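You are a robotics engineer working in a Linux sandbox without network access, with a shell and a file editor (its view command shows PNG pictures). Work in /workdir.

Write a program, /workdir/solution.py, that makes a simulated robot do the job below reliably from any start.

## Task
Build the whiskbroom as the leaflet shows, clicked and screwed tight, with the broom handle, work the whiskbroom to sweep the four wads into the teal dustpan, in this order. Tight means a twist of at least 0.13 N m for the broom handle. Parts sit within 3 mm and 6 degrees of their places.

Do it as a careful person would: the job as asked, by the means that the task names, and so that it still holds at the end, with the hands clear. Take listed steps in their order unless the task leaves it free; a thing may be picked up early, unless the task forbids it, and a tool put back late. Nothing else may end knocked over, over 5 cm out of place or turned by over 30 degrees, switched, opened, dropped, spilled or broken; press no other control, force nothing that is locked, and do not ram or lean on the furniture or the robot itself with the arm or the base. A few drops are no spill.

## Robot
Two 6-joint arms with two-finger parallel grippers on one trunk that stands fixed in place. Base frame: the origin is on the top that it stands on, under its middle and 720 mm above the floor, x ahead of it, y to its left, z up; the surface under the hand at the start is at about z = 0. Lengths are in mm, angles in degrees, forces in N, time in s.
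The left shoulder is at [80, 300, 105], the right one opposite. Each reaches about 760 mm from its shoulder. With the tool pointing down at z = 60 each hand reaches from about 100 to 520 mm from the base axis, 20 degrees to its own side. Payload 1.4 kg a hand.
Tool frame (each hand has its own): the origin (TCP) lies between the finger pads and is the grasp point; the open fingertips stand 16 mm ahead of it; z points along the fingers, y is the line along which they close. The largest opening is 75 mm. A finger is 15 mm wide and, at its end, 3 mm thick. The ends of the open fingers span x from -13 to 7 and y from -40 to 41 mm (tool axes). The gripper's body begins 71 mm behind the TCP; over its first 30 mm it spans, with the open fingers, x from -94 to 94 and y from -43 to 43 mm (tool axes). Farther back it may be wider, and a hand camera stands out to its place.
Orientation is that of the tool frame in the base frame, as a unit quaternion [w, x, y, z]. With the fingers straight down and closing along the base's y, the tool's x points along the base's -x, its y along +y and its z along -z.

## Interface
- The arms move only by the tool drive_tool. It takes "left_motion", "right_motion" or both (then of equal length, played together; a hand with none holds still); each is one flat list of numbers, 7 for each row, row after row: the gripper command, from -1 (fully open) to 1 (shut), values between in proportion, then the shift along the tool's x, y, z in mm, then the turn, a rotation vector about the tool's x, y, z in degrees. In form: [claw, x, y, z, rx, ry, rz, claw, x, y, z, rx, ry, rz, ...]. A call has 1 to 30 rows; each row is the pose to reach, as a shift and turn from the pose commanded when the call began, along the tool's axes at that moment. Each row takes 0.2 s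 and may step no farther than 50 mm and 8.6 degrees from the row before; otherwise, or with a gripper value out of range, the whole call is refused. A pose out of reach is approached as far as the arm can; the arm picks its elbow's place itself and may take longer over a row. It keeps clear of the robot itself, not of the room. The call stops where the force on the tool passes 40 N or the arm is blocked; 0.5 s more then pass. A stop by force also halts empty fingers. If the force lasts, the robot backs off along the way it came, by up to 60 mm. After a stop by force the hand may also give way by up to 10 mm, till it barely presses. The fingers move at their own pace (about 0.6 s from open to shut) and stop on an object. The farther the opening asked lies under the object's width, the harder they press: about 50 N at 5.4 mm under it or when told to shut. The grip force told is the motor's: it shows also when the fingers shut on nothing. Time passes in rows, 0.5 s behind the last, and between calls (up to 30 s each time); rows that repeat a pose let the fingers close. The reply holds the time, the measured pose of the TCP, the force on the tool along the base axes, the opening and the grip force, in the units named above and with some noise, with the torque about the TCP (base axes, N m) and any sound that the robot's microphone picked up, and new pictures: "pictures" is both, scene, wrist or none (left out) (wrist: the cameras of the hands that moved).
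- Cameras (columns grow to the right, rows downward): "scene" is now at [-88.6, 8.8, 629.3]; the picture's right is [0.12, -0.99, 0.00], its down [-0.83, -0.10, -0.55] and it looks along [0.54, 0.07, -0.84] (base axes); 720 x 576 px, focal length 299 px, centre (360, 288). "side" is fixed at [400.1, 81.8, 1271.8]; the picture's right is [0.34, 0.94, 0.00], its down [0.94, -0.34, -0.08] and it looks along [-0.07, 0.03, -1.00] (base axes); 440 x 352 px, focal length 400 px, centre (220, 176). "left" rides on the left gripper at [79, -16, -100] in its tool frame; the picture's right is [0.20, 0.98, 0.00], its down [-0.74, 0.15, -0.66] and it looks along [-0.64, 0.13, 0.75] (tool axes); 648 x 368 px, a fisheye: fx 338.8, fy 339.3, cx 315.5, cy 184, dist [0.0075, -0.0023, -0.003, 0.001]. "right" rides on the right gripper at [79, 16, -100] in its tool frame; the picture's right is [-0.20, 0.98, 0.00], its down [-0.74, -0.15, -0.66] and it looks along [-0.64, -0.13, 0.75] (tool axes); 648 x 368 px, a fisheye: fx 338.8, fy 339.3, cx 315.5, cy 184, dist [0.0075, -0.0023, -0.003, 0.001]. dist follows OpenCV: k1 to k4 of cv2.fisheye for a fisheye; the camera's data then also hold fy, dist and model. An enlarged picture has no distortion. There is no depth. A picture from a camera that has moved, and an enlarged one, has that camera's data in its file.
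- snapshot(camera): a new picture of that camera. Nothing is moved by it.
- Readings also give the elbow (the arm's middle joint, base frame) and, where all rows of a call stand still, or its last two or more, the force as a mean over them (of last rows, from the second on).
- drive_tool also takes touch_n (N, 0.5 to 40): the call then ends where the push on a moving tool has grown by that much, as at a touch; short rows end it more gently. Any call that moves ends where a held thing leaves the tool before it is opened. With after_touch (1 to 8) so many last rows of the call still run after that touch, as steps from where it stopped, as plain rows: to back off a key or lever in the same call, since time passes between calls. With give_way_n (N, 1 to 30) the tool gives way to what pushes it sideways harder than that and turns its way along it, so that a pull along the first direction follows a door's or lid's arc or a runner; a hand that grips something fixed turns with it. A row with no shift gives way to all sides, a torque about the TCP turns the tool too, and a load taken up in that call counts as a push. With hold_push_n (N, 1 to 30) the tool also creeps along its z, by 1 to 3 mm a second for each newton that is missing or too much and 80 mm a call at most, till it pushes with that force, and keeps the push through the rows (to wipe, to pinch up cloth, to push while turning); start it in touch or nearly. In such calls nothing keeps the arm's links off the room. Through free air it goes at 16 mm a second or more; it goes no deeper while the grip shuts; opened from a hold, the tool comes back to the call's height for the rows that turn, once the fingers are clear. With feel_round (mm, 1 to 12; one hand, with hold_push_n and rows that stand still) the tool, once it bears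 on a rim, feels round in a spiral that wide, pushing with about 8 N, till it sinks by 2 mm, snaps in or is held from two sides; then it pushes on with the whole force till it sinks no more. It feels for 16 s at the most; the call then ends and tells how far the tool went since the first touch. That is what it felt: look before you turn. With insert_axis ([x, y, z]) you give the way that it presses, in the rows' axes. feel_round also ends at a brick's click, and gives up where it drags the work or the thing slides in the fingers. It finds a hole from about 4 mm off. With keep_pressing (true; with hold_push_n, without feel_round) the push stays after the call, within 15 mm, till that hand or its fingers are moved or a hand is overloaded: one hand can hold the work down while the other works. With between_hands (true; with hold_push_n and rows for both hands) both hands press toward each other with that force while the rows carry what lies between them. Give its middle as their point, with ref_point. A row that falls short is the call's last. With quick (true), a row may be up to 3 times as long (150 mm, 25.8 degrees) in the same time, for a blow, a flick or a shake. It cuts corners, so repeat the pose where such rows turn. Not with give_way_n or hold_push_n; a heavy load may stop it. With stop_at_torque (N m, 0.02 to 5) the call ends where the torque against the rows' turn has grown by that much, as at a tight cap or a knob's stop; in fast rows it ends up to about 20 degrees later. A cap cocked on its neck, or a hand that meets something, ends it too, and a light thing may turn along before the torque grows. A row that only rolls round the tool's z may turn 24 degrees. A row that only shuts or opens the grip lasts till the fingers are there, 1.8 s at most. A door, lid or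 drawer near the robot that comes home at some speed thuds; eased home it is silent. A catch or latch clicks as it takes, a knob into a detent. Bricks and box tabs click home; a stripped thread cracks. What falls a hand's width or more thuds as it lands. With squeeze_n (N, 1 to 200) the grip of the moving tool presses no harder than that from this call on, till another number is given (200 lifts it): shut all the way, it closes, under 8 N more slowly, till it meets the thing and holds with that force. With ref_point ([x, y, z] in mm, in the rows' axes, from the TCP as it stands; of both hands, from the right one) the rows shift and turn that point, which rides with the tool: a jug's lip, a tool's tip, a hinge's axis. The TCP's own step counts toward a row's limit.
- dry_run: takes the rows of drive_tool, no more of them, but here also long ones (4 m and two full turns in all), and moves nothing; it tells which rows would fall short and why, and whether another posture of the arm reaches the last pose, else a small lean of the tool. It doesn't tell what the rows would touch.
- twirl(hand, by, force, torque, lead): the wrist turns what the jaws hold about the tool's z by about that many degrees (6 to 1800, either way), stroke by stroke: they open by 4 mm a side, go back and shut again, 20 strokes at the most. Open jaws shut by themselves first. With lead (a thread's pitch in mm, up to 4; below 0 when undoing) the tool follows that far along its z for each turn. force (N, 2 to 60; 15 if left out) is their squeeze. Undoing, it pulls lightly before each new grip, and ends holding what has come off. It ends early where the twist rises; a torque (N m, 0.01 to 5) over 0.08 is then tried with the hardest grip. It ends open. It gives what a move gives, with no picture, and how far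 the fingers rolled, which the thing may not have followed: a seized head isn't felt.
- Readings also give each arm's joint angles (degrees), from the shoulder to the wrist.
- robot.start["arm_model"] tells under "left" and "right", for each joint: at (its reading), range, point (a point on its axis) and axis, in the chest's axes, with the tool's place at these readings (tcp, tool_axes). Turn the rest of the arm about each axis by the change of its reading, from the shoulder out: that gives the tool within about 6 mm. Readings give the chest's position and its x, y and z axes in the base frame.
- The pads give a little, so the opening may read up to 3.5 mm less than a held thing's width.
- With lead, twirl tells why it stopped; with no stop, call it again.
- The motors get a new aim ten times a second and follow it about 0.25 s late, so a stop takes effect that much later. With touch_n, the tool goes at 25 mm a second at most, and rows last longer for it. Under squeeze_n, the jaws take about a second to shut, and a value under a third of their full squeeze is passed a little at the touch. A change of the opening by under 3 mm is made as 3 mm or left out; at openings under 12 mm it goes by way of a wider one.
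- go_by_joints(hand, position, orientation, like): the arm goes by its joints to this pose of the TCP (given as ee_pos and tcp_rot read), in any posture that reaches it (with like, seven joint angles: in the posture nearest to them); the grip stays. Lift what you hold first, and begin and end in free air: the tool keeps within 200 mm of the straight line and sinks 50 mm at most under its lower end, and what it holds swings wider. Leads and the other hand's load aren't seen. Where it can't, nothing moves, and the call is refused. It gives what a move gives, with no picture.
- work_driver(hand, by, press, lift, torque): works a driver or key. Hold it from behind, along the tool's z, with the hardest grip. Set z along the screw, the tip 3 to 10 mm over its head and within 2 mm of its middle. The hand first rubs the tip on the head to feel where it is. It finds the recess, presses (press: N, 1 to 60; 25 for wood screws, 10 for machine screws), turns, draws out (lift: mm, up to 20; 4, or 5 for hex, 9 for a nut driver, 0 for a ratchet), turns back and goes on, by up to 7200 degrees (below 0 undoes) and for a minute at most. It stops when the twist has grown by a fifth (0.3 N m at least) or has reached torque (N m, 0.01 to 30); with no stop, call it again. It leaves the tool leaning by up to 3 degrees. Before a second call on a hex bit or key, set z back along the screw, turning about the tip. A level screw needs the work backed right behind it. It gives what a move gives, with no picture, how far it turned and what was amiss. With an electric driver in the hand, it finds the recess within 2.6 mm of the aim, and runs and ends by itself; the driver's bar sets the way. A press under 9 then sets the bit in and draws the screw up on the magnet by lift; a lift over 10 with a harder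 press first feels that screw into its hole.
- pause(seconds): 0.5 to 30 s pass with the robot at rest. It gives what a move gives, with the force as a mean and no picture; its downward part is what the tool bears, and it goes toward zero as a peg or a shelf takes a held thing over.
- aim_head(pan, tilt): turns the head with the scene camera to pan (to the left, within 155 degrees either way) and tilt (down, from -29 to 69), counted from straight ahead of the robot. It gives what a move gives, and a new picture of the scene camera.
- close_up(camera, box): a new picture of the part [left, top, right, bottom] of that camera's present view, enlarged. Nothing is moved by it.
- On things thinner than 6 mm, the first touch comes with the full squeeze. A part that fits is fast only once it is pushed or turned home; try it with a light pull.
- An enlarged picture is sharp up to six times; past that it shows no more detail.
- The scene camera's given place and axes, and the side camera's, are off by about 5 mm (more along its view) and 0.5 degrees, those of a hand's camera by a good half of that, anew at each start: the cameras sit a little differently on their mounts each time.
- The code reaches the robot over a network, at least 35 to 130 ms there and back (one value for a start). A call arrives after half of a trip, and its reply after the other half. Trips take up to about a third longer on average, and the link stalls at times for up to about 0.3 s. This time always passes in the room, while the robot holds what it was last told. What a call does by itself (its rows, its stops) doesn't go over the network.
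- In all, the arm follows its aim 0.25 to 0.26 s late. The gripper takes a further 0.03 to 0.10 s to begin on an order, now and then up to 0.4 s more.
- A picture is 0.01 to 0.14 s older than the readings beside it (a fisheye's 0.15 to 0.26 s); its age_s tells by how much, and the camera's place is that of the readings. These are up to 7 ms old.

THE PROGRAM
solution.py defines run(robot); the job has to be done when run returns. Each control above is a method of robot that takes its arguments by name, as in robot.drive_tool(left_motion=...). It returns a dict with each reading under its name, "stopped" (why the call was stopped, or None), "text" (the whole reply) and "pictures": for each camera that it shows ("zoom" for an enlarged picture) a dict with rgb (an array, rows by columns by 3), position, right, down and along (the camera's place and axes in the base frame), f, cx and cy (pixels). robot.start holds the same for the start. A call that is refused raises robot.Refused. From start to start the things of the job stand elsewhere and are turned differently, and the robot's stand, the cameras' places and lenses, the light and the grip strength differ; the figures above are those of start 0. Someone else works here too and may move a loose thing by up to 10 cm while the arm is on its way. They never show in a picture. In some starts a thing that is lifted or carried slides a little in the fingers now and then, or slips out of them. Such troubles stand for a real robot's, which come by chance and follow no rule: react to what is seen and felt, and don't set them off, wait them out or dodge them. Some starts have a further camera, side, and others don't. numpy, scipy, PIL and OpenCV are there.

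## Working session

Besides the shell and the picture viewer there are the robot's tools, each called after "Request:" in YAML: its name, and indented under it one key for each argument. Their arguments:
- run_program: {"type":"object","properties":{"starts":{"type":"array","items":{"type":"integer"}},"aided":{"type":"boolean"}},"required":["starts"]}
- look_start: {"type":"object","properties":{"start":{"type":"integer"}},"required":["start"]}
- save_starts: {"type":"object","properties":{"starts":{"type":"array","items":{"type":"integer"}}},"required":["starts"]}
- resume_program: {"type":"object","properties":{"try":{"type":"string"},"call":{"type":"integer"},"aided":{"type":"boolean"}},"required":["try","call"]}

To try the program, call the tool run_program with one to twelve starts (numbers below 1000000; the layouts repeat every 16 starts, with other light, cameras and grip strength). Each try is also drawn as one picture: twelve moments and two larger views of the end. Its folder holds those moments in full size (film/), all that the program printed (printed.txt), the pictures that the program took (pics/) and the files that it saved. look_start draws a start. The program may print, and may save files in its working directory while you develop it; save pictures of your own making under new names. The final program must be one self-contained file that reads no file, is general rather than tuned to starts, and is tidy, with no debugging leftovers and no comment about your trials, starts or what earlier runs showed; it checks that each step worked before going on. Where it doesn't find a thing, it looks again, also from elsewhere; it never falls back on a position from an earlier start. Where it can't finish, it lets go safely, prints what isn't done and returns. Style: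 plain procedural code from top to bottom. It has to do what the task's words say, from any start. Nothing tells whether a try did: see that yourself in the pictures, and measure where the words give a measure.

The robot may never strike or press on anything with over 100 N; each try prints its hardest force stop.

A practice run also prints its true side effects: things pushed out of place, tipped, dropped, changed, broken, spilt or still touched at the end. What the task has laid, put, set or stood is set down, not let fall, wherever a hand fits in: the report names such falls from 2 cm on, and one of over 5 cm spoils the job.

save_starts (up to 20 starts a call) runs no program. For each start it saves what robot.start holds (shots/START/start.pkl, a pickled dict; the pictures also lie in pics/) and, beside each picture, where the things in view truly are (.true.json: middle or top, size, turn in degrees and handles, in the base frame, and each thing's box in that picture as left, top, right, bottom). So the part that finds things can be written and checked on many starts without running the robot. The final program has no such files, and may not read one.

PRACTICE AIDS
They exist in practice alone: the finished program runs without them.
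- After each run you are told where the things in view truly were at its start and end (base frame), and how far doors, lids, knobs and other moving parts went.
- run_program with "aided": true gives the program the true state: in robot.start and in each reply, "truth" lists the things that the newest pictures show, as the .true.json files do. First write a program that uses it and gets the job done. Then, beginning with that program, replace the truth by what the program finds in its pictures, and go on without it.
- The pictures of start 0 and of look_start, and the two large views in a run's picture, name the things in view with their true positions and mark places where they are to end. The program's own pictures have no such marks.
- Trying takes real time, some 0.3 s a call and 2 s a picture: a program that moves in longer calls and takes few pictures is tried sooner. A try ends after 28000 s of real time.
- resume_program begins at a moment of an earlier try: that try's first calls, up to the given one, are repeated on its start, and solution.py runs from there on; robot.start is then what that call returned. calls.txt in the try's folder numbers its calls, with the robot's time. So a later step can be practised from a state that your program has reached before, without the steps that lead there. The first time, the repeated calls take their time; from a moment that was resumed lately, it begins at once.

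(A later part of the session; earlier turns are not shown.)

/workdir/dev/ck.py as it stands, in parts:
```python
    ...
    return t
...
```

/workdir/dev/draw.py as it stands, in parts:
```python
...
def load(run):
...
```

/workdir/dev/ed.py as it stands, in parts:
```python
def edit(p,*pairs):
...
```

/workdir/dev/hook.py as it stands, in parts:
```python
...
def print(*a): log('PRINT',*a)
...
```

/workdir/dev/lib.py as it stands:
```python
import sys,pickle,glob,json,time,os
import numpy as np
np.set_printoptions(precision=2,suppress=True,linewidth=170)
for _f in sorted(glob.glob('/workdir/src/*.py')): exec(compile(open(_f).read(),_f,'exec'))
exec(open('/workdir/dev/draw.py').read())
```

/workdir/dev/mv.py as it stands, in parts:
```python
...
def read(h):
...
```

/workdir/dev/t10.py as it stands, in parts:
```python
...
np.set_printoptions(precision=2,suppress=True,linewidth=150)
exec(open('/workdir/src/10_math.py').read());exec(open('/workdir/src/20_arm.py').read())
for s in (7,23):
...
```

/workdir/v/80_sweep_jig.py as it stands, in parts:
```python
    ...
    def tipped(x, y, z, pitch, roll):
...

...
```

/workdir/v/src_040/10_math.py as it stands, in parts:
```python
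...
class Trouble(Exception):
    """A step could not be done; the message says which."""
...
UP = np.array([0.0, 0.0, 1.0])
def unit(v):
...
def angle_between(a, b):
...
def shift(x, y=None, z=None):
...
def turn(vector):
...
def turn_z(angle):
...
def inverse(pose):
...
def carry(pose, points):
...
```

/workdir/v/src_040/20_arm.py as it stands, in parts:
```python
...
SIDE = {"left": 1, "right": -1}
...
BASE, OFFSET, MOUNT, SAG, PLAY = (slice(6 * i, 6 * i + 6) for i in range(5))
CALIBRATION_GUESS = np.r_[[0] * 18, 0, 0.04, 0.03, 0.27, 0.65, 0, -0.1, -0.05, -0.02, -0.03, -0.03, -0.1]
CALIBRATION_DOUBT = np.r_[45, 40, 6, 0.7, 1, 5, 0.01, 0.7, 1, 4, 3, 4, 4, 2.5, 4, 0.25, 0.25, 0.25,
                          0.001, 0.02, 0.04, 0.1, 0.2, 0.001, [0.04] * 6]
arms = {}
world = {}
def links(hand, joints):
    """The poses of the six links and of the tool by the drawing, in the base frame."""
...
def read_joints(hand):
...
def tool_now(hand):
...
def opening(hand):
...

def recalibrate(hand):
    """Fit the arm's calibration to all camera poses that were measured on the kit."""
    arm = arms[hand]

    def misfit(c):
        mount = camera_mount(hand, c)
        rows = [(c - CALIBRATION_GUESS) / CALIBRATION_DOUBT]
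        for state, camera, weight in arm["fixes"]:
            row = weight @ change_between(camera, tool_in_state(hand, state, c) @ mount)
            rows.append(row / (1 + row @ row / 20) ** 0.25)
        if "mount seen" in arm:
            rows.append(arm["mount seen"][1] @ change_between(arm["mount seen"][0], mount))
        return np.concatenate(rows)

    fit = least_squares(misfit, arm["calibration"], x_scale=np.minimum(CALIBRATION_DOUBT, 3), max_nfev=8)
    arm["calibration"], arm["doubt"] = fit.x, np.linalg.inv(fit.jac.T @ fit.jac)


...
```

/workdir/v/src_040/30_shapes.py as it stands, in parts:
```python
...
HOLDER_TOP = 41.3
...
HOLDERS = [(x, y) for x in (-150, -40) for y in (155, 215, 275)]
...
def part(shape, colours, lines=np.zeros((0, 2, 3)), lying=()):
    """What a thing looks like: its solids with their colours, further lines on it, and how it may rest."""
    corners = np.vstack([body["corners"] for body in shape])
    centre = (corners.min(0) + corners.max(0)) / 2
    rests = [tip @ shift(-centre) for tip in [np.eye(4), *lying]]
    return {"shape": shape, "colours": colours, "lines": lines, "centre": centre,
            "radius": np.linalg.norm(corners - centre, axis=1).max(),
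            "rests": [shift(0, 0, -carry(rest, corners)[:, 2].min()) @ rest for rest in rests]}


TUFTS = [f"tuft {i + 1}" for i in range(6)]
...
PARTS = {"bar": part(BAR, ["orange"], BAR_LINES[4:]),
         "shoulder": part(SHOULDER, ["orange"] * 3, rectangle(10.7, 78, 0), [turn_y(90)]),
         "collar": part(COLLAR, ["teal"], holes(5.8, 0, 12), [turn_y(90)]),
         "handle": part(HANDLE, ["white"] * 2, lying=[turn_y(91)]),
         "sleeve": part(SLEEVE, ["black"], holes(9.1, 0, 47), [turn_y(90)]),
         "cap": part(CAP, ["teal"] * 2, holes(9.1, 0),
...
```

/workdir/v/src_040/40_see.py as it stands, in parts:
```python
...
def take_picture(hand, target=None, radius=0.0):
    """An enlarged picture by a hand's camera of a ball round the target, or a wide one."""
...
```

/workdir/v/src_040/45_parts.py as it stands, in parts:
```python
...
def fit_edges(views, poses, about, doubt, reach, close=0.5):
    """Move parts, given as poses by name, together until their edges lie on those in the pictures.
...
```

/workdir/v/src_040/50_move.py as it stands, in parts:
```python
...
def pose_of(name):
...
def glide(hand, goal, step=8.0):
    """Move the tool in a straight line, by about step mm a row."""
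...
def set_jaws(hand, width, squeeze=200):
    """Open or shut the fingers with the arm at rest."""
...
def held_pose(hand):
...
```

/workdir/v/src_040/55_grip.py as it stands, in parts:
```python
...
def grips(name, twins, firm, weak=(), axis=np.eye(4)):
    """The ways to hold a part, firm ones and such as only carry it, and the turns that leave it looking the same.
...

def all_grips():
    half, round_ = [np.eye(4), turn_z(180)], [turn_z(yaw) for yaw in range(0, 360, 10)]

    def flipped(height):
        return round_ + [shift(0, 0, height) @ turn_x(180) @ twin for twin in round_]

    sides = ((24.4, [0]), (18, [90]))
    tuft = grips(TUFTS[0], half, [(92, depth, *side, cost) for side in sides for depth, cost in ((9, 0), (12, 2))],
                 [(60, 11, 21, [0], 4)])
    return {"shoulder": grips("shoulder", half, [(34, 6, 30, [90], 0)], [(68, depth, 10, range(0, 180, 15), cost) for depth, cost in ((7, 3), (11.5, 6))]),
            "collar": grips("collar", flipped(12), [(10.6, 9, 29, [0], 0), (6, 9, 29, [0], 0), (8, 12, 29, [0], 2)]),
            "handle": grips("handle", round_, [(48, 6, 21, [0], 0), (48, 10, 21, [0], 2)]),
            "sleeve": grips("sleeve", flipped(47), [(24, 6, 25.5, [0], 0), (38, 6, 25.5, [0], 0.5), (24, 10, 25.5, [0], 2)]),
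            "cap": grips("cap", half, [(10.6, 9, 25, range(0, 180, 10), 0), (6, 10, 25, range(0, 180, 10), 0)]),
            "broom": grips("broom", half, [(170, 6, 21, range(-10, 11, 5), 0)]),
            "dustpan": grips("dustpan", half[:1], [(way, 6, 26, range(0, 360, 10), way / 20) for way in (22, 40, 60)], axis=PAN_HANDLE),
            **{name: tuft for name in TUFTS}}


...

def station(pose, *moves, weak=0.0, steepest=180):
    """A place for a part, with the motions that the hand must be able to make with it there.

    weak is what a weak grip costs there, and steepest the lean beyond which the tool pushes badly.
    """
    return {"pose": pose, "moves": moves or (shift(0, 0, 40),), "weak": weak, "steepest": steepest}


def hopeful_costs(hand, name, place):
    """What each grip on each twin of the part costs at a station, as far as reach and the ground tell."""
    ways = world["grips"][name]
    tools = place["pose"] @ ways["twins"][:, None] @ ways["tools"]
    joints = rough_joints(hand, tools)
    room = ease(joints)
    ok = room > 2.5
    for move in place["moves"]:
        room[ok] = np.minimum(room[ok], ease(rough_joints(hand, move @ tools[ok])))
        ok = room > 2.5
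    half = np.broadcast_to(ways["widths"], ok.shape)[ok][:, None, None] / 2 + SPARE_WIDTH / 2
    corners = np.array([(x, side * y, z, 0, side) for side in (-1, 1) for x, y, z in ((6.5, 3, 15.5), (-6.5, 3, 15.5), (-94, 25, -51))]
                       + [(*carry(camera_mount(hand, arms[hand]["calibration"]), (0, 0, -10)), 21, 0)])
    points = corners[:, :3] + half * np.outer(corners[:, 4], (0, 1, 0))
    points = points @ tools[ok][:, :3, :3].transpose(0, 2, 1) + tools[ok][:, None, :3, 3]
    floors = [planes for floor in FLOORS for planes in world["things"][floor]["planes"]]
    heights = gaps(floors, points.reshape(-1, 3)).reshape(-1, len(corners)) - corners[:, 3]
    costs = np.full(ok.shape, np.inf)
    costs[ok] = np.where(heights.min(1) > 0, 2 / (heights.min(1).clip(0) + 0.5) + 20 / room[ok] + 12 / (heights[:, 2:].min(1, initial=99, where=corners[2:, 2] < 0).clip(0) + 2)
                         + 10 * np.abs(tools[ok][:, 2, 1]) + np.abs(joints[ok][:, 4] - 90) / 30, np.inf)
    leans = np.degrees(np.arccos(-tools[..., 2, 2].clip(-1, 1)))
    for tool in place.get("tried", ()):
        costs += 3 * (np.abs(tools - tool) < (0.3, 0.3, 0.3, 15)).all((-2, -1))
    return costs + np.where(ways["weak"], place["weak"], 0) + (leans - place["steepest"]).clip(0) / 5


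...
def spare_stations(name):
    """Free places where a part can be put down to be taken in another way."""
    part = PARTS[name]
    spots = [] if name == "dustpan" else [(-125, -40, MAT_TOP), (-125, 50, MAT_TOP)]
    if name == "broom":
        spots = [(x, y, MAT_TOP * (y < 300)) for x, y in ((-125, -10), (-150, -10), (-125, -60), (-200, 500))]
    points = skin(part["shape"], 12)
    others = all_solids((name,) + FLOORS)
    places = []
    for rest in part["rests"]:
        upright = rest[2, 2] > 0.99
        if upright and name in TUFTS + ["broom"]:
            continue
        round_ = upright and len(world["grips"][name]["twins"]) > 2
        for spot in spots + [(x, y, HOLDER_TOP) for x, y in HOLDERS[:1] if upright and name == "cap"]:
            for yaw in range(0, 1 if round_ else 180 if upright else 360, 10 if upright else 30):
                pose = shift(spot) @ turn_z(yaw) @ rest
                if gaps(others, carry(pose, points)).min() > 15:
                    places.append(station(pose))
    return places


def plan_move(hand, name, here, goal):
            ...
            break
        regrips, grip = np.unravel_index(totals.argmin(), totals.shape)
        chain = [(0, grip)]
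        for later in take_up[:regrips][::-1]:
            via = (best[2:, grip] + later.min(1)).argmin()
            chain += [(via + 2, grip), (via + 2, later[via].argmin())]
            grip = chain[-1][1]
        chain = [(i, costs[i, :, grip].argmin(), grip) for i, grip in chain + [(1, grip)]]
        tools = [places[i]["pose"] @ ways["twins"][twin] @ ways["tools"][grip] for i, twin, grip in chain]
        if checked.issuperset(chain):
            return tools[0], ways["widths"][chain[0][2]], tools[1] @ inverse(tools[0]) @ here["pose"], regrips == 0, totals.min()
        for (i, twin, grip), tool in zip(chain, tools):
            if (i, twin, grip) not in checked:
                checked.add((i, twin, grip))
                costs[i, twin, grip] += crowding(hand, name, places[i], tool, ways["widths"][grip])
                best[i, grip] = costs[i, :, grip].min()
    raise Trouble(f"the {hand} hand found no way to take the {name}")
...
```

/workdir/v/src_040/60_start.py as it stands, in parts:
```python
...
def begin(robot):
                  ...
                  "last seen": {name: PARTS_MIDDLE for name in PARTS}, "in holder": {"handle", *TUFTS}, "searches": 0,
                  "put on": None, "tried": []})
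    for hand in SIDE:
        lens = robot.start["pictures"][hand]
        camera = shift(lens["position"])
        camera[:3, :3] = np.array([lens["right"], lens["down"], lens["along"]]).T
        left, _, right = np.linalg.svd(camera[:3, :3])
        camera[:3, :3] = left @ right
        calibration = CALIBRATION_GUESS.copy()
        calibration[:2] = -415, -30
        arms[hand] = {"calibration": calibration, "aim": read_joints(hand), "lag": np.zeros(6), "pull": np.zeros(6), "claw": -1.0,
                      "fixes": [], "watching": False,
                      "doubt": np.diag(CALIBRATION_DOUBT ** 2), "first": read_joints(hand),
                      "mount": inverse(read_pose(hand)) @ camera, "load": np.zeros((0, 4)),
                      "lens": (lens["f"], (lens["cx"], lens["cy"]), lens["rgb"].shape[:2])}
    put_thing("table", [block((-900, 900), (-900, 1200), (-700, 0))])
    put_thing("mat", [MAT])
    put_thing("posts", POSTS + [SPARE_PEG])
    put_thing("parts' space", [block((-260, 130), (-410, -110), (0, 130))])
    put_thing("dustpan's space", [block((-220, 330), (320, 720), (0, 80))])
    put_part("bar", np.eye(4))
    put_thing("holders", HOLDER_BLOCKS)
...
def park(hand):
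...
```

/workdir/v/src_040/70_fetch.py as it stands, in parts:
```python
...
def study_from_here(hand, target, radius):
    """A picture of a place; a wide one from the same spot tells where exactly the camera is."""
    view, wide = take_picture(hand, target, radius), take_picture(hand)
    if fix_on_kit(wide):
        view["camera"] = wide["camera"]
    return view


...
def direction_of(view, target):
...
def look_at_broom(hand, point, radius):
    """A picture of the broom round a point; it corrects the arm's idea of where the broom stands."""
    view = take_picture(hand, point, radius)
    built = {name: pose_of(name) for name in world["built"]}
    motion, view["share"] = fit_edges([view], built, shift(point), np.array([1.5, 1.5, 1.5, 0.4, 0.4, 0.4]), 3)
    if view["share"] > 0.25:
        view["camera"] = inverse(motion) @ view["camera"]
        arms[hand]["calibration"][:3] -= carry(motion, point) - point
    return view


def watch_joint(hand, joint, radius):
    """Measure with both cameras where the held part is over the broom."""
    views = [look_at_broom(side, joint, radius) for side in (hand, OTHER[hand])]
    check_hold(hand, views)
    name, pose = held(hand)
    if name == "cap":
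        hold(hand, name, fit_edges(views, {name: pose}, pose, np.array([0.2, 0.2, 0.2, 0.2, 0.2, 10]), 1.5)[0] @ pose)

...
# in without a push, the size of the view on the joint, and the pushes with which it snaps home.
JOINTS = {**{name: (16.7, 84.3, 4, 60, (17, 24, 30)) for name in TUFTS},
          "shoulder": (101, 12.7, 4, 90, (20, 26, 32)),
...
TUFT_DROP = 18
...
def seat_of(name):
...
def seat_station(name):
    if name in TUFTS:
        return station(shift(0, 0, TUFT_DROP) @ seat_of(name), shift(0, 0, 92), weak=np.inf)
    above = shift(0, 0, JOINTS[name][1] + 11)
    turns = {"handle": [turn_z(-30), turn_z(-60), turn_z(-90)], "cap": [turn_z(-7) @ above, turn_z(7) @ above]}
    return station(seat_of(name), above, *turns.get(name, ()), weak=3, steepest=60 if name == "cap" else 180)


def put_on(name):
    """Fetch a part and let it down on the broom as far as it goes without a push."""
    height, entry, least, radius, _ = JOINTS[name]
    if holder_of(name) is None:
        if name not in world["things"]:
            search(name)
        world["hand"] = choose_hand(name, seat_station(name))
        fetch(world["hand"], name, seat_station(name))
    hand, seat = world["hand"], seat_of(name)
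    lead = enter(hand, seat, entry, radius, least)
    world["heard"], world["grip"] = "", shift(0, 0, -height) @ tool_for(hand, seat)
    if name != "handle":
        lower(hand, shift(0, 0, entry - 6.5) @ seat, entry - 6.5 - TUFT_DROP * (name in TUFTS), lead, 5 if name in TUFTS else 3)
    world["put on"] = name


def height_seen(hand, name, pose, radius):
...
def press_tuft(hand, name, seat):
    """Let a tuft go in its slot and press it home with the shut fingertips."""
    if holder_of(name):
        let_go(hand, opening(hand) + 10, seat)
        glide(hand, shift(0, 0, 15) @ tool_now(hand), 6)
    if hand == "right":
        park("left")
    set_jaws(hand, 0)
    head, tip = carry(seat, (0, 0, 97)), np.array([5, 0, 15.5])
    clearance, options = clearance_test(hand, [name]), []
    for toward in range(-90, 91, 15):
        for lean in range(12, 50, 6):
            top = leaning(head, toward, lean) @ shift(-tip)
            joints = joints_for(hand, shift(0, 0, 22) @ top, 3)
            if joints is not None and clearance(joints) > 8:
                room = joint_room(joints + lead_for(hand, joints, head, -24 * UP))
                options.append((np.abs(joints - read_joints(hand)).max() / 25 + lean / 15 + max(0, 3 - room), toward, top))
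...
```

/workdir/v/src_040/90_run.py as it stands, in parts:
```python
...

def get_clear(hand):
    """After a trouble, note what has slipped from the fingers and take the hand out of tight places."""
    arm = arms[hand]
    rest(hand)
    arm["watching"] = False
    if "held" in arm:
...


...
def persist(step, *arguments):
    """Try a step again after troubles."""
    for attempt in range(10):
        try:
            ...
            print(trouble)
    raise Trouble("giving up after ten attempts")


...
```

View /workdir/v/a.png

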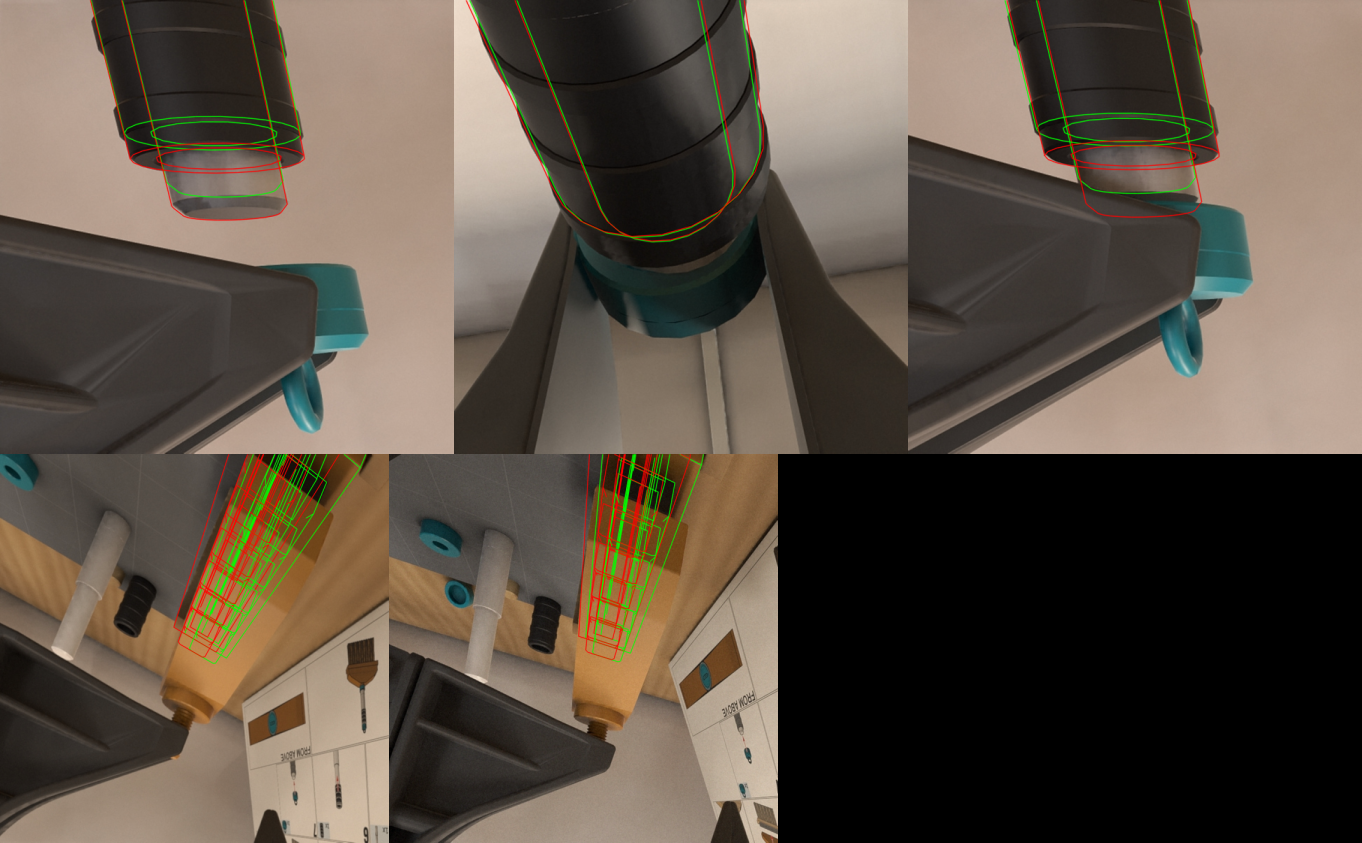

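```bash
cd /workdir && cat > dev/t7.py <<'E'
exec(open('dev/ck.py').read())
for run in sorted(glob.glob('runs/03[78]*')+glob.glob('runs/040*')):
    d=pickle.load(open(run+'/data.pkl','rb')); arms.update(d['arms'])
    for h in SIDE: arms[h].pop('held',None)
    F={f[1]:f for f in d['forces']}; out=[]
    for v in d['views']:
        if v.get('held',[''])[0] in TUFTS and 'share' in v and v['n']+1 in F:
            h,n,aim,row,j,Fo,M,stop=F[v['n']+1]; A=links(h,aim)[-1]; B=links(h,j)[-1]
            if v['held'][1][2,3]<98 and A[2,3]<175 and n+1 in F and np.allclose(F[n+1][2],aim): out.append('%.1f/%.0f'%(B[2,3]-A[2,3],Fo[2]))
    print(run[5:],' '.join(out))
E
python dev/t7.py
```

```text
037_start160 -0.6/2 -2.7/-2 1.8/3 -0.7/2 -0.4/2 0.6/1
037_start161 -1.9/2 -3.3/2 1.1/2 -0.4/1 -2.4/2 -1.9/2
037_start162 0.1/2 1.1/3
037_start165 0.2/2 -1.2/2 0.4/2 -0.1/2 -1.0/2 -0.4/2
037_start166 -2.3/2 -1.6/2 0.5/2 0.3/1 -1.5/2 -0.6/1
037_start167 -2.5/2 -1.8/2 0.4/2 -2.8/1 -2.0/2 -2.4/2
037_start169 -0.9/2 -2.1/1 0.5/2 -0.6/2 -1.1/3 -0.8/2
037_start173 -0.0/2 -2.3/1 -1.3/1 -0.3/1 -2.8/2 -2.4/2
038_start178 -2.0/2 0.8/2 0.7/1 -0.1/2 -1.4/2 0.5/2
038_start180 -1.9/1 -0.6/1 1.2/2 -0.2/2 -0.5/1 -2.0/1
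038_start182 -1.9/2 -1.7/1 1.5/2 -1.5/3 -1.9/1 -1.2/2
038_start184 -0.5/2 -1.6/1 0.8/3 -1.5/2 -1.9/2 -1.2/2
038_start186 -1.6/2 -1.8/2 0.1/2 -1.3/2 -0.6/2 -1.0/2
038_start188 -1.6/1 -0.7/2 -0.4/3 -1.0/1 -1.0/2 -1.1/2
038_start190 -2.0/1 -1.6/1 -1.0/2 -2.2/2 -2.9/2 -2.6/2
038_start191 -1.5/2 -3.4/0 1.1/2 -3.2/2 -1.2/2 -1.2/2
040_start192 -2.3/-0 -2.5/2 0.0/2 -2.3/1 -1.7/1 -0.9/3
040_start193 -1.0/2 -1.4/2 1.4/3 -1.2/2 -0.2/2 -0.1/2
040_start195 -0.9/2 -3.3/2 0.4/2 -2.3/2 -2.5/1 -2.0/2
040_start197 -1.4/2 1.4/2 -0.5/1 -0.6/2 0.4/1 -0.2/2
040_start199 -1.6/2 -3.1/3 1.1/3 -1.4/2 0.8/1 -0.7/3
040_start201 -1.0/1 -0.1/2 0.3/2 -1.4/2 -0.2/2 -1.0/1
040_start203 -0.5/2 -0.7/2 2.3/3 -1.0/1 -2.3/2 6.9/13
040_start205 0.5/1 -2.2/1 -1.5/1 -0.5/1 -2.0/2 -1.4/2
```

```bash
cd /workdir && for r in 036_start139 037_start169; do echo == $r; awk '/CHECKPOINT sleeve/{p=1} /CHECKPOINT cap/{p=0} p' runs/$r/log.txt | grep -v "get_clear\|settle" | cut -c1-150; done
```

```text
== 036_start139
[579 t=994 cpu=73] CHECKPOINT sleeve
[580 t=998 cpu=73] plan_move right cap ('h93 l27 hi', np.int64(25), array([ -0.,  -0., 275.]), np.True_)
[588 t=1009 cpu=77] best_pose cap (array([-105.6, -304.6,   19.4]), 'tilt', 126, 'yaw', -20, np.float64(0.53))
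[588 t=1009 cpu=77] plan_move right cap ('h102 l29 hi', np.int64(25), array([ -0.,  -0., 275.]), np.True_)
[596 t=1026 cpu=77] take right cap [0.0, 23.4]
[607 t=1047 cpu=80] check_hold [-1.6 -2.2 -2.6 -1.7  3.  -0. ] at [ -2.2  -2.  295.1] share 0.60 [0.63, 0.66]
[614 t=1058 cpu=81] check_hold [ 0.1  0.5  0.2 -0.4  1.5  0.1] at [  2.4   0.1 287.3] share 0.54 [0.69, 0.7]
[618 t=1064 cpu=82] check_hold [-1.1 -0.  -1.7  0.3 -0.5  0. ] at [ -1.9   2.  284.2] share 0.63 [0.88, 0.63]
[624 t=1073 cpu=82] check_hold [-0.1 -0.6 -0.5 -0.3  0.2 -0.1] at [  0.9   0.7 287.1] share 0.64 [0.89, 0.67]
[627 t=1076 cpu=82] check_hold [-0.2 -0.7 -0.5 -0.8  1.  -0. ] at [  0.3  -1.3 284.3] share 0.66 [0.78, 0.65]
[633 t=1085 cpu=84] check_hold [-0.6  0.9 -0.9  1.3 -2.4  0.1] at [ -0.1   1.1 283.5] share 0.59 [0.77, 0.55]
[639 t=1096 cpu=85] check_hold [-0.7  2.2  0.5 -0.4  2.   0.2] at [ -1.3   2.5 284.8] share 0.59 [0.7, 0.69]
[645 t=1106 cpu=87] check_hold [ 0.3 -2.2 -1.  -0.3  0.  -0.2] at [ -0.9  -1.8 283.2] share 0.59 [0.75, 0.75]
[645 t=1106 cpu=87] PRINT the cap did not go on
[656 t=1120 cpu=88] check_hold [-0.9 -0.5 -1.5 -1.5  2.6  0. ] at [ -1.8  -0.5 289.8] share 0.59 [0.75, 0.71]
[663 t=1132 cpu=90] check_hold [-1.1 -0.7  0.8 -4.6 10.8 -0.1] at [ -0.9  -0.8 285.2] share 0.56 [0.79, 0.76]
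[663 t=1132 cpu=90] PRINT the right arm does not reach that far
[670 t=1152 cpu=92] check_hold [ 7.6  2.4 -6.3 -3.2 19.  -1. ] at [-127.9  -36.7   39.6] share 0.72 [-1.0]
[674 t=1159 cpu=92] set_down right 
[674 t=1159 cpu=92] put_aside right None
[675 t=1164 cpu=92] plan_move right cap ('h-166 l6 hi', np.int64(25), array([ -0.,  -0., 275.]), np.True_)
[683 t=1175 cpu=95] best_pose cap (array([-134.9,  -42.1,   27.5]), 'tilt', 127, 'yaw', 75, np.float64(0.6))
[683 t=1175 cpu=96] plan_move right cap ('h-47 l4 lo', np.int64(25), array([-118.,  -52.,   22.]), np.False_)
[691 t=1194 cpu=97] take right cap [0.0, 23.4]
[696 t=1206 cpu=98] check_hold [-1.  -1.   0.8 -0.3  0.1 -0. ] at [-120.4  -54.    38.2] share 0.76 [-1.0]
[700 t=1212 cpu=98] set_down right 
[708 t=1225 cpu=100] best_pose cap (array([-136.7,  -38.1,   26.3]), 'tilt', 126, 'yaw', 158, np.float64(0.64))
[708 t=1225 cpu=102] plan_move right cap ('h89 l13 lo', np.int64(25), array([-118.,  -52.,   22.]), np.False_)
[717 t=1246 cpu=102] take right cap [0.0, 24.1]
[722 t=1257 cpu=102] check_hold [-0.1 -2.   3.1 -4.  -2.2 -0.9] at [-118.5  -56.1   41. ] share 0.73 [-1.0]
[726 t=1264 cpu=102] set_down right 
[736 t=1279 cpu=105] best_pose cap (array([-126.6,  -35.4,   14. ]), 'tilt', 0, 'yaw', -114, np.float64(0.82))
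[736 t=1279 cpu=105] plan_move right cap ('h106 l48 lo', np.int64(25), array([  0.,  -0., 275.]), np.True_)
[744 t=1294 cpu=106] take right cap [0.0, 23.8]
[754 t=1313 cpu=107] check_hold [-1.3 -0.9 -0.1 -2.4  3.1  0. ] at [  0.8  -2.8 293.8] share 0.72 [0.54, 0.68]
[759 t=1319 cpu=107] check_hold [-0.7 -0.5 -0.  -0.7  0.9 -0. ] at [ -0.4   0.1 284.2] share 0.76 [0.55, 0.65]
[762 t=1325 cpu=108] push right False
[763 t=1328 cpu=108] push right False
[764 t=1332 cpu=108] HEARD snap
[764 t=1332 cpu=108] push right True
[766 t=1334 cpu=108] TRUTH cap (array([  0.9,   1.1, 288. ]), 'yaw', 1.0, 'tilt', 0, 'bar', [449.0, -7.0, 95.0], 0)
== 037_start169
[533 t=1014 cpu=110] CHECKPOINT sleeve 416 MB 01:27
[534 t=1018 cpu=110] plan_move right cap ('h15 l13 lo', np.int64(25), array([  0.,   0., 275.]), np.True_)
[542 t=1032 cpu=118] best_pose cap (array([  45.2, -176.7,   12.5]), 'tilt', 89, 'yaw', 83, np.float64(0.74))
[542 t=1032 cpu=121] plan_move right cap ('h-22 l16 lo', np.int64(25), array([-132.,  -28.,   22.]), np.False_)
[550 t=1052 cpu=121] take right cap [0.0, 23.4]
[554 t=1061 cpu=122] check_hold [ 1.8 -2.8 -1.9  2.5  1.6  0.6] at [-128.1  -34.1   39.7] share 0.93 [-1.0]
[558 t=1067 cpu=122] set_down right 
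[567 t=1082 cpu=129] best_pose cap (array([-130.8,  -25.1,   21.8]), 'tilt', 88, 'yaw', 27, np.float64(0.78))
[567 t=1082 cpu=129] plan_move right cap ('h128 l28 lo', np.int64(25), array([  0.,   0., 275.]), np.True_)
[574 t=1097 cpu=129] take right cap [0.0, 23.1]
[584 t=1118 cpu=132] check_hold [ 0.2 -1.9 -1.1 -0.3 -0.3 -0.4] at [  2.6  -3.9 292.8] share 0.78 [0.74, 0.83]
[584 t=1118 cpu=132] PRINT the right arm does not reach that far
[588 t=1127 cpu=132] PRINT the right arm does not reach that far
[595 t=1142 cpu=133] check_hold [-0.7  1.1 -0.5  0.4  0.5  0. ] at [-131.8  -24.4   41.8] share 0.84 [-1.0]
[599 t=1148 cpu=133] set_down right 
[599 t=1148 cpu=133] put_aside right None
[600 t=1155 cpu=133] plan_move right cap ('h128 l28 lo', np.int64(25), array([  0.,   0., 275.]), np.True_)
[609 t=1170 cpu=140] best_pose cap (array([-131.6,  -27.8,   21.8]), 'tilt', 89, 'yaw', -154, np.float64(0.82))
[609 t=1170 cpu=140] plan_move right cap ('h128 l29 lo', np.int64(25), array([  0.,   0., 275.]), np.True_)
[617 t=1185 cpu=140] take right cap [0.0, 23.8]
[627 t=1205 cpu=142] check_hold [-0.1  0.1 -1.3  1.1  0.4  0.4] at [  2.7  -1.3 290.3] share 0.85 [0.91, 0.73]
[634 t=1216 cpu=143] check_hold [ 0.  -0.1 -0.2 -1.6 -0.3 -0.1] at [ -1.1  -0.5 283.8] share 0.90 [0.97, 0.66]
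[640 t=1226 cpu=143] check_hold [ 0.1 -0.1  0.3  0.1  0.1 -0. ] at [  0.1  -0.4 284.9] share 0.90 [0.9, 0.68]
[643 t=1232 cpu=143] HEARD snap
[643 t=1232 cpu=143] push right True
[645 t=1235 cpu=143] TRUTH cap (array([  1.,   1., 288.]), 'yaw', 180.0, 'tilt', 0, 'bar', [416.0, 41.0, 95.0], 0)
```

```bash
cd /workdir && python - <<'E'
exec(open('dev/ed.py').read())
edit('20_arm.py','np.r_[[0] * 18, 0, 0.04','np.r_[-415, -30, [0] * 16, 0, 0.04')
edit('60_start.py','''        calibration = CALIBRATION_GUESS.copy()
        calibration[:2] = -415, -30
        arms[hand] = {"calibration": calibration, "aim": read_joints(hand), "lag": np.zeros(6), "pull": np.zeros(6), "claw": -1.0,
                      "fixes": [], "watching": False,
                      "doubt": np.diag(CALIBRATION_DOUBT ** 2), "first": read_joints(hand),
''','''        arms[hand] = {"calibration": CALIBRATION_GUESS.copy(), "doubt": np.diag(CALIBRATION_DOUBT ** 2), "fixes": [],
                      "aim": read_joints(hand), "lag": np.zeros(6), "pull": np.zeros(6), "claw": -1.0,
                      "watching": False, "first": read_joints(hand),
''')
edit('20_arm.py','''    """Fit the arm's calibration to all camera poses that were measured on the kit."""''','''    """Fit the arm's calibration to all camera poses that were measured on the kit, and to nothing else."""''')
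edit('30_shapes.py','''    centre = (corners.min(0) + corners.max(0)) / 2
''','''    bulk = np.vstack([body["corners"] for body in shape if "ring" not in body])
    centre = (bulk.min(0) + bulk.max(0)) / 2
''')
edit('70_fetch.py','''    view, wide = take_picture(hand, target, radius), take_picture(hand)
''','''    recalibrate(hand)
    view, wide = take_picture(hand, target, radius), take_picture(hand)
''','''    """A picture of the broom round a point; it corrects the arm's idea of where the broom stands."""
    view = take_picture(hand, point, radius)
    built = {name: pose_of(name) for name in world["built"]}
    motion, view["share"] = fit_edges([view], built, shift(point), np.array([1.5, 1.5, 1.5, 0.4, 0.4, 0.4]), 3)
''','''    """A picture of the broom round a point; it corrects the arm's idea of where the broom stands.

    One edge of the thin stud is easily taken for the other, so a poor fit is tried from both sides as well.
    """
    view = take_picture(hand, point, radius)

    def fit(aside):
        start = shift(aside * unit(np.cross(UP, direction_of(view, point))))
        built = {name: start @ pose_of(name) for name in world["built"]}
        motion, share = fit_edges([view], built, shift(point), np.array([1.5, 1.5, 1.5, 0.4, 0.4, 0.4]), 3)
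        return share - 0.2 * bool(aside), share, motion @ start

    fits = [fit(0)]
    if fits[0][0] < 0.6 and "shoulder" in world["built"]:
        fits += [fit(aside) for aside in (-4, 4, -8, 8)]
    _, view["share"], motion = max(fits, key=lambda result: result[0])
''','(16.7, 84.3, 4, 60, (17, 24, 30))','(16.7, 84.3, 4, 76, (17, 24, 30))',
'''entry - 6.5 - TUFT_DROP * (name in TUFTS), lead, 5 if name in TUFTS else 3)
''','''entry - 6.5 - TUFT_DROP * (name in TUFTS), lead, 5 if name in TUFTS else 3)
    if name in TUFTS and held_pose(hand)[2, 3] > height + TUFT_DROP + 5:
        raise Trouble(f"the {name} stuck on its way down")
''','''        glide(hand, shift(0, 0, 15) @ tool_now(hand), 6)
    if hand == "right":
        park("left")
    set_jaws(hand, 0)
''','''        glide(hand, shift(0, 0, 20) @ tool_now(hand), 6)
    if hand == "right":
        park("left")
    set_jaws(hand, 0)
    if opening(hand) > 3:
        raise Trouble(f"the fingers caught on the {name}")
''','''    turns = {"handle": [turn_z(-30), turn_z(-60), turn_z(-90)], "cap": [turn_z(-7) @ above, turn_z(7) @ above]}
''','''    wobbles = [above @ seat_of(name) @ turn(6 * axis) @ inverse(seat_of(name)) for axis in [*np.eye(3), *-np.eye(3)]]
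    turns = {"handle": [turn_z(-30), turn_z(-60), turn_z(-90)], "cap": wobbles}
''')
edit('90_run.py','''        get_clear(hand)
    for hand in sorted''','''        get_clear(hand)
        recalibrate(hand)
    for hand in sorted''','range(10)','range(14)','giving up after ten attempts','giving up after fourteen attempts')
edit('55_grip.py','''def all_grips():''','''def tipped(name, tool):
    """The tool's pose for setting a squat part down on the edge of its foot, from where it falls upright."""
    excess = angle_between(tool[:3, 2], -UP) - (45 if tool[2, 0] < 0 else 28)
    pose = turn(np.clip(excess, 0, 42) * unit(np.cross(UP, tool[:3, 2])))
    return shift(0, 0, -carry(pose, PARTS[name]["shape"][0]["corners"])[:, 2].min()) @ pose @ tool


def all_grips():''','''    return {"shoulder": grips(''','''    cap = grips("cap", half, [(10.6, 9, 25, range(0, 180, 10), 0), (6, 10, 25, range(0, 180, 10), 0)])
    cap["tipped"] = np.array([tipped("cap", tool) for tool in cap["tools"]])
    return {"shoulder": grips(''','''            "cap": grips("cap", half, [(10.6, 9, 25, range(0, 180, 10), 0), (6, 10, 25, range(0, 180, 10), 0)]),
''','''            "cap": cap,
''','''def station(pose, *moves, weak=0.0, steepest=180):''','''def station(pose, *moves, weak=0.0, steepest=180, tools="tools"):''',
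'''    weak is what a weak grip costs there, and steepest the lean beyond which the tool pushes badly.
''','''    weak is what a weak grip costs there, steepest the lean beyond which the tool pushes badly,
    and tools tells whether the part may be tipped.
''','''"weak": weak, "steepest": steepest}''','''"weak": weak, "steepest": steepest, "tools": tools}''',
'''ways["twins"][:, None] @ ways["tools"]''','''ways["twins"][:, None] @ ways[place["tools"]]''',
'''ways["twins"][twin] @ ways["tools"][grip] for''','''ways["twins"][twin] @ ways[places[i]["tools"]][grip] for''',
'''(leans - place["steepest"]).clip(0) / 5''','''(leans - place["steepest"]).clip(0) / 2''',
'''        for spot in spots + [(x, y, HOLDER_TOP) for x, y in HOLDERS[:1] if upright and name == "cap"]:''','''        for spot in spots:''',
'''places.append(station(pose))''','''places.append(station(pose, tools="tipped" if upright and name == "cap" else "tools"))''')
E
grep -n "HOLDER_TOP" src/*.py | cut -c1-120; cat dev/s6.py; cat dev/s4.py
```

```text
src/30_shapes.py:99:HOLDER_TOP = 41.3
src/30_shapes.py:104:HOLDER_BLOCKS = [box(12, 16.8, MAT_TOP, HOLDER_TOP, x, y) for x, y in HOLDERS]
src/40_see.py:185:              + [(box(6, 10, HOLDER_TOP, 84, x, y), 0.9) for x, y in HOLDERS]
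# stress test of plans for disturbed parts: s6 seed0 seed1
exec(open('dev/s4.py').read().split("if __name__")[0])
RUNS=sorted(r[5:] for r in glob.glob('runs/037*')+glob.glob('runs/036*') if os.path.exists(r+'/ck_ready.pkl') and ('037' in r or r[-3:] in('131','139')))
def stage(run,name):
    load_ck(run,'ready')
    if 'wall' not in world['things']:
        put_room('right'); world['things'].pop("leaflet's space")
        if run.endswith('139'): put_thing('wall',WALL,pose_of('room')@shift(0,-504,0))
    for h in SIDE: set_joints(h,PARKED[h],40)
    for n in ORDER[:ORDER.index(name)]: put_part(n,seat_of(n))
def disturb(name,r,far=100,tumble=False):
    others=all_solids((name,'table','mat')+UNSEEN); pts=skin(PARTS[name]['shape'],6); p0=pose_of(name)
    while True:
        d=r.uniform(30,far)*np.exp(2j*np.pi*r.random()); p=shift(d.real,d.imag,0)@p0
        if tumble:
            rests=PARTS[name]['rests']; p=shift(*middle_of(name,p)[:2],0)@turn_z(r.uniform(0,360))@rests[r.integers(len(rests))]
        p=shift(0,0,-height_over_ground(name,p))@p
        if gaps(others,carry(p,pts)).min()>5: return p
if __name__=='__main__':
  bad=0; n=0; keep=[]
  for seed in range(int(sys.argv[1]),int(sys.argv[2])):
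    r=np.random.default_rng(seed); run=RUNS[seed%len(RUNS)]; name=['shoulder','collar','sleeve','cap'][seed//len(RUNS)%4]
    stage(run,name)
    if len(sys.argv)<4 or sys.argv[3]!='still': put_part(name,disturb(name,r,tumble='tumble' in sys.argv))
    t=time.time(); near='left' if middle_of(name,pose_of(name))[1]>0 else 'right'
    c=effort(near,name,seat_station(name)); c=c if c<1000 else effort(OTHER[near],name,seat_station(name)); n+=1; bad+=c>1000
    P=carry(pose_of(name),skin(PARTS[name]['shape'],6)); G={k:gaps(t_['planes'],P).min() for k,t_ in world['things'].items() if k not in(name,'table','mat')}; k=min(G,key=G.get)
    if c>30 or 'still' in sys.argv: print(seed,run,name,middle_of(name,pose_of(name)).round(),'base',carry(inverse(pose_of('room')),middle_of(name,pose_of(name))).round()[:2],'tilt %.0f'%angle_between(pose_of(name)[:3,2],UP),'cost %.0f'%c,'nearest',k,round(G[k]),'%.0fs'%(time.time()-t),flush=True)
  print(bad,'of',n)
# why no plan: s4 RUN ck name
exec(open('dev/ck.py').read())
def terms(hand,joints,but,width):
    own=robot_balls(hand,joints,width); other=robot_balls(OTHER[hand],read_joints(OTHER[hand]),40); other=np.vstack([other[other[:,3]>0],other[other[:,3]==0][::12]+(0,0,0,8)])
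    foot,ac=10,sum(len(g) for _,g in LINK_BALLS); gb=lambda a,b:(cdist(a[:,:3],b[:,:3])-a[:,3:]-b[:,3]).min(); free,cam=own[foot:],own[ac:ac+1]
    T={n:(gaps(t['planes'],free[:,:3])-free[:,3]).min() for n,t in world['things'].items() if n not in but}
    T.update(arms=gb(own,other)-40,links=gb(own[:ac],other[:ac])-58,wrist=wrist_reach(joints)-55,camfoot=gb(cam,own[:foot]),handfoot=gb(own[ac+1:],own[:foot])-10,camarm=gb(cam,own[foot:ac])+15)
    k=min(T,key=T.get); return k,round(T[k])
if __name__=='__main__':
  load_ck(sys.argv[1],sys.argv[2]); name=sys.argv[3]
  for h in SIDE: set_joints(h,PARKED[h],40)
  ways=world['grips'][name]; print(pose_of(name).round(2))
  for hand in SIDE:
    here=lifting_station(name); goal=seat_station(name)
    for label,place in(('here',here),('goal',goal)):
        A=hopeful_costs(hand,name,place); out=[]
        for k in np.argsort(A,axis=None)[:int(sys.argv[4])]:
            t,g=np.unravel_index(k,A.shape)
            if np.isinf(A[t,g]): break
            tool=place['pose']@ways['twins'][t]@ways['tools'][g]; w=ways['widths'][g]
            js=[joints_for(hand,p) for p in [tool,backed(tool)]+[m@tool for m in place['moves']]]
            out.append('%s w%.0f %.1f %s'%(tf(tool),w,A[t,g],[None if j is None else terms(hand,j,(name,'table','mat'),w+15) for j in js]))
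        print(hand,label,np.isfinite(A).sum()); print('\n'.join(out))
```

```bash
cd /workdir && wc -l src/*.py && ls runs | tail -12 && cat mk && cat dev/s6.py
```

```text
   126 src/10_math.py
   207 src/20_arm.py
   176 src/30_shapes.py
   267 src/40_see.py
   298 src/45_parts.py
   353 src/50_move.py
   188 src/55_grip.py
   101 src/60_start.py
   514 src/70_fetch.py
   265 src/80_sweep.py
   102 src/90_run.py
  2597 total
038_start188
038_start190
038_start191
039_start178
040_start192
040_start193
040_start195
040_start197
040_start199
040_start201
040_start203
040_start205
#!/usr/bin/env python3
import sys,glob,base64,zlib,pickle
src=''.join(open(f).read() for f in sorted(glob.glob('/workdir/src/*.py')))
res=''
if len(sys.argv)>2:
    raw=open(glob.glob(f'/workdir/runs/{sys.argv[2]}*/ck_{sys.argv[3]}.pkl')[0],'rb').read(); res=base64.b64encode(zlib.compress(raw)).decode(); print('resume at call',pickle.loads(raw)[0])
src+=open('/workdir/dev/hook.py').read()+open(f'/workdir/dev/{sys.argv[1]}.py').read()+f'\nRESUME={res!r}\n'
open('/workdir/solution.py','w').write(src)
exec(src.replace("open('log.txt','w',buffering=1)",'None'))
# stress test of plans for disturbed parts: s6 seed0 seed1
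exec(open('dev/s4.py').read().split("if __name__")[0])
RUNS=sorted(r[5:] for r in glob.glob('runs/037*')+glob.glob('runs/036*') if os.path.exists(r+'/ck_ready.pkl') and ('037' in r or r[-3:] in('131','139')))
def stage(run,name):
    load_ck(run,'ready')
    if 'wall' not in world['things']:
        put_room('right'); world['things'].pop("leaflet's space")
        if run.endswith('139'): put_thing('wall',WALL,pose_of('room')@shift(0,-504,0))
    for h in SIDE: set_joints(h,PARKED[h],40)
    for n in ORDER[:ORDER.index(name)]: put_part(n,seat_of(n))
def disturb(name,r,far=100,tumble=False):
    others=all_solids((name,'table','mat')+UNSEEN); pts=skin(PARTS[name]['shape'],6); p0=pose_of(name)
    while True:
        d=r.uniform(30,far)*np.exp(2j*np.pi*r.random()); p=shift(d.real,d.imag,0)@p0
        if tumble:
            rests=PARTS[name]['rests']; p=shift(*middle_of(name,p)[:2],0)@turn_z(r.uniform(0,360))@rests[r.integers(len(rests))]
        p=shift(0,0,-height_over_ground(name,p))@p
        if gaps(others,carry(p,pts)).min()>5: return p
if __name__=='__main__':
  bad=0; n=0; keep=[]
  for seed in range(int(sys.argv[1]),int(sys.argv[2])):
    r=np.random.default_rng(seed); run=RUNS[seed%len(RUNS)]; name=['shoulder','collar','sleeve','cap'][seed//len(RUNS)%4]
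    stage(run,name)
    if len(sys.argv)<4 or sys.argv[3]!='still': put_part(name,disturb(name,r,tumble='tumble' in sys.argv))
    t=time.time(); near='left' if middle_of(name,pose_of(name))[1]>0 else 'right'
    c=effort(near,name,seat_station(name)); c=c if c<1000 else effort(OTHER[near],name,seat_station(name)); n+=1; bad+=c>1000
    P=carry(pose_of(name),skin(PARTS[name]['shape'],6)); G={k:gaps(t_['planes'],P).min() for k,t_ in world['things'].items() if k not in(name,'table','mat')}; k=min(G,key=G.get)
    if c>30 or 'still' in sys.argv: print(seed,run,name,middle_of(name,pose_of(name)).round(),'base',carry(inverse(pose_of('room')),middle_of(name,pose_of(name))).round()[:2],'tilt %.0f'%angle_between(pose_of(name)[:3,2],UP),'cost %.0f'%c,'nearest',k,round(G[k]),'%.0fs'%(time.time()-t),flush=True)
  print(bad,'of',n)
```

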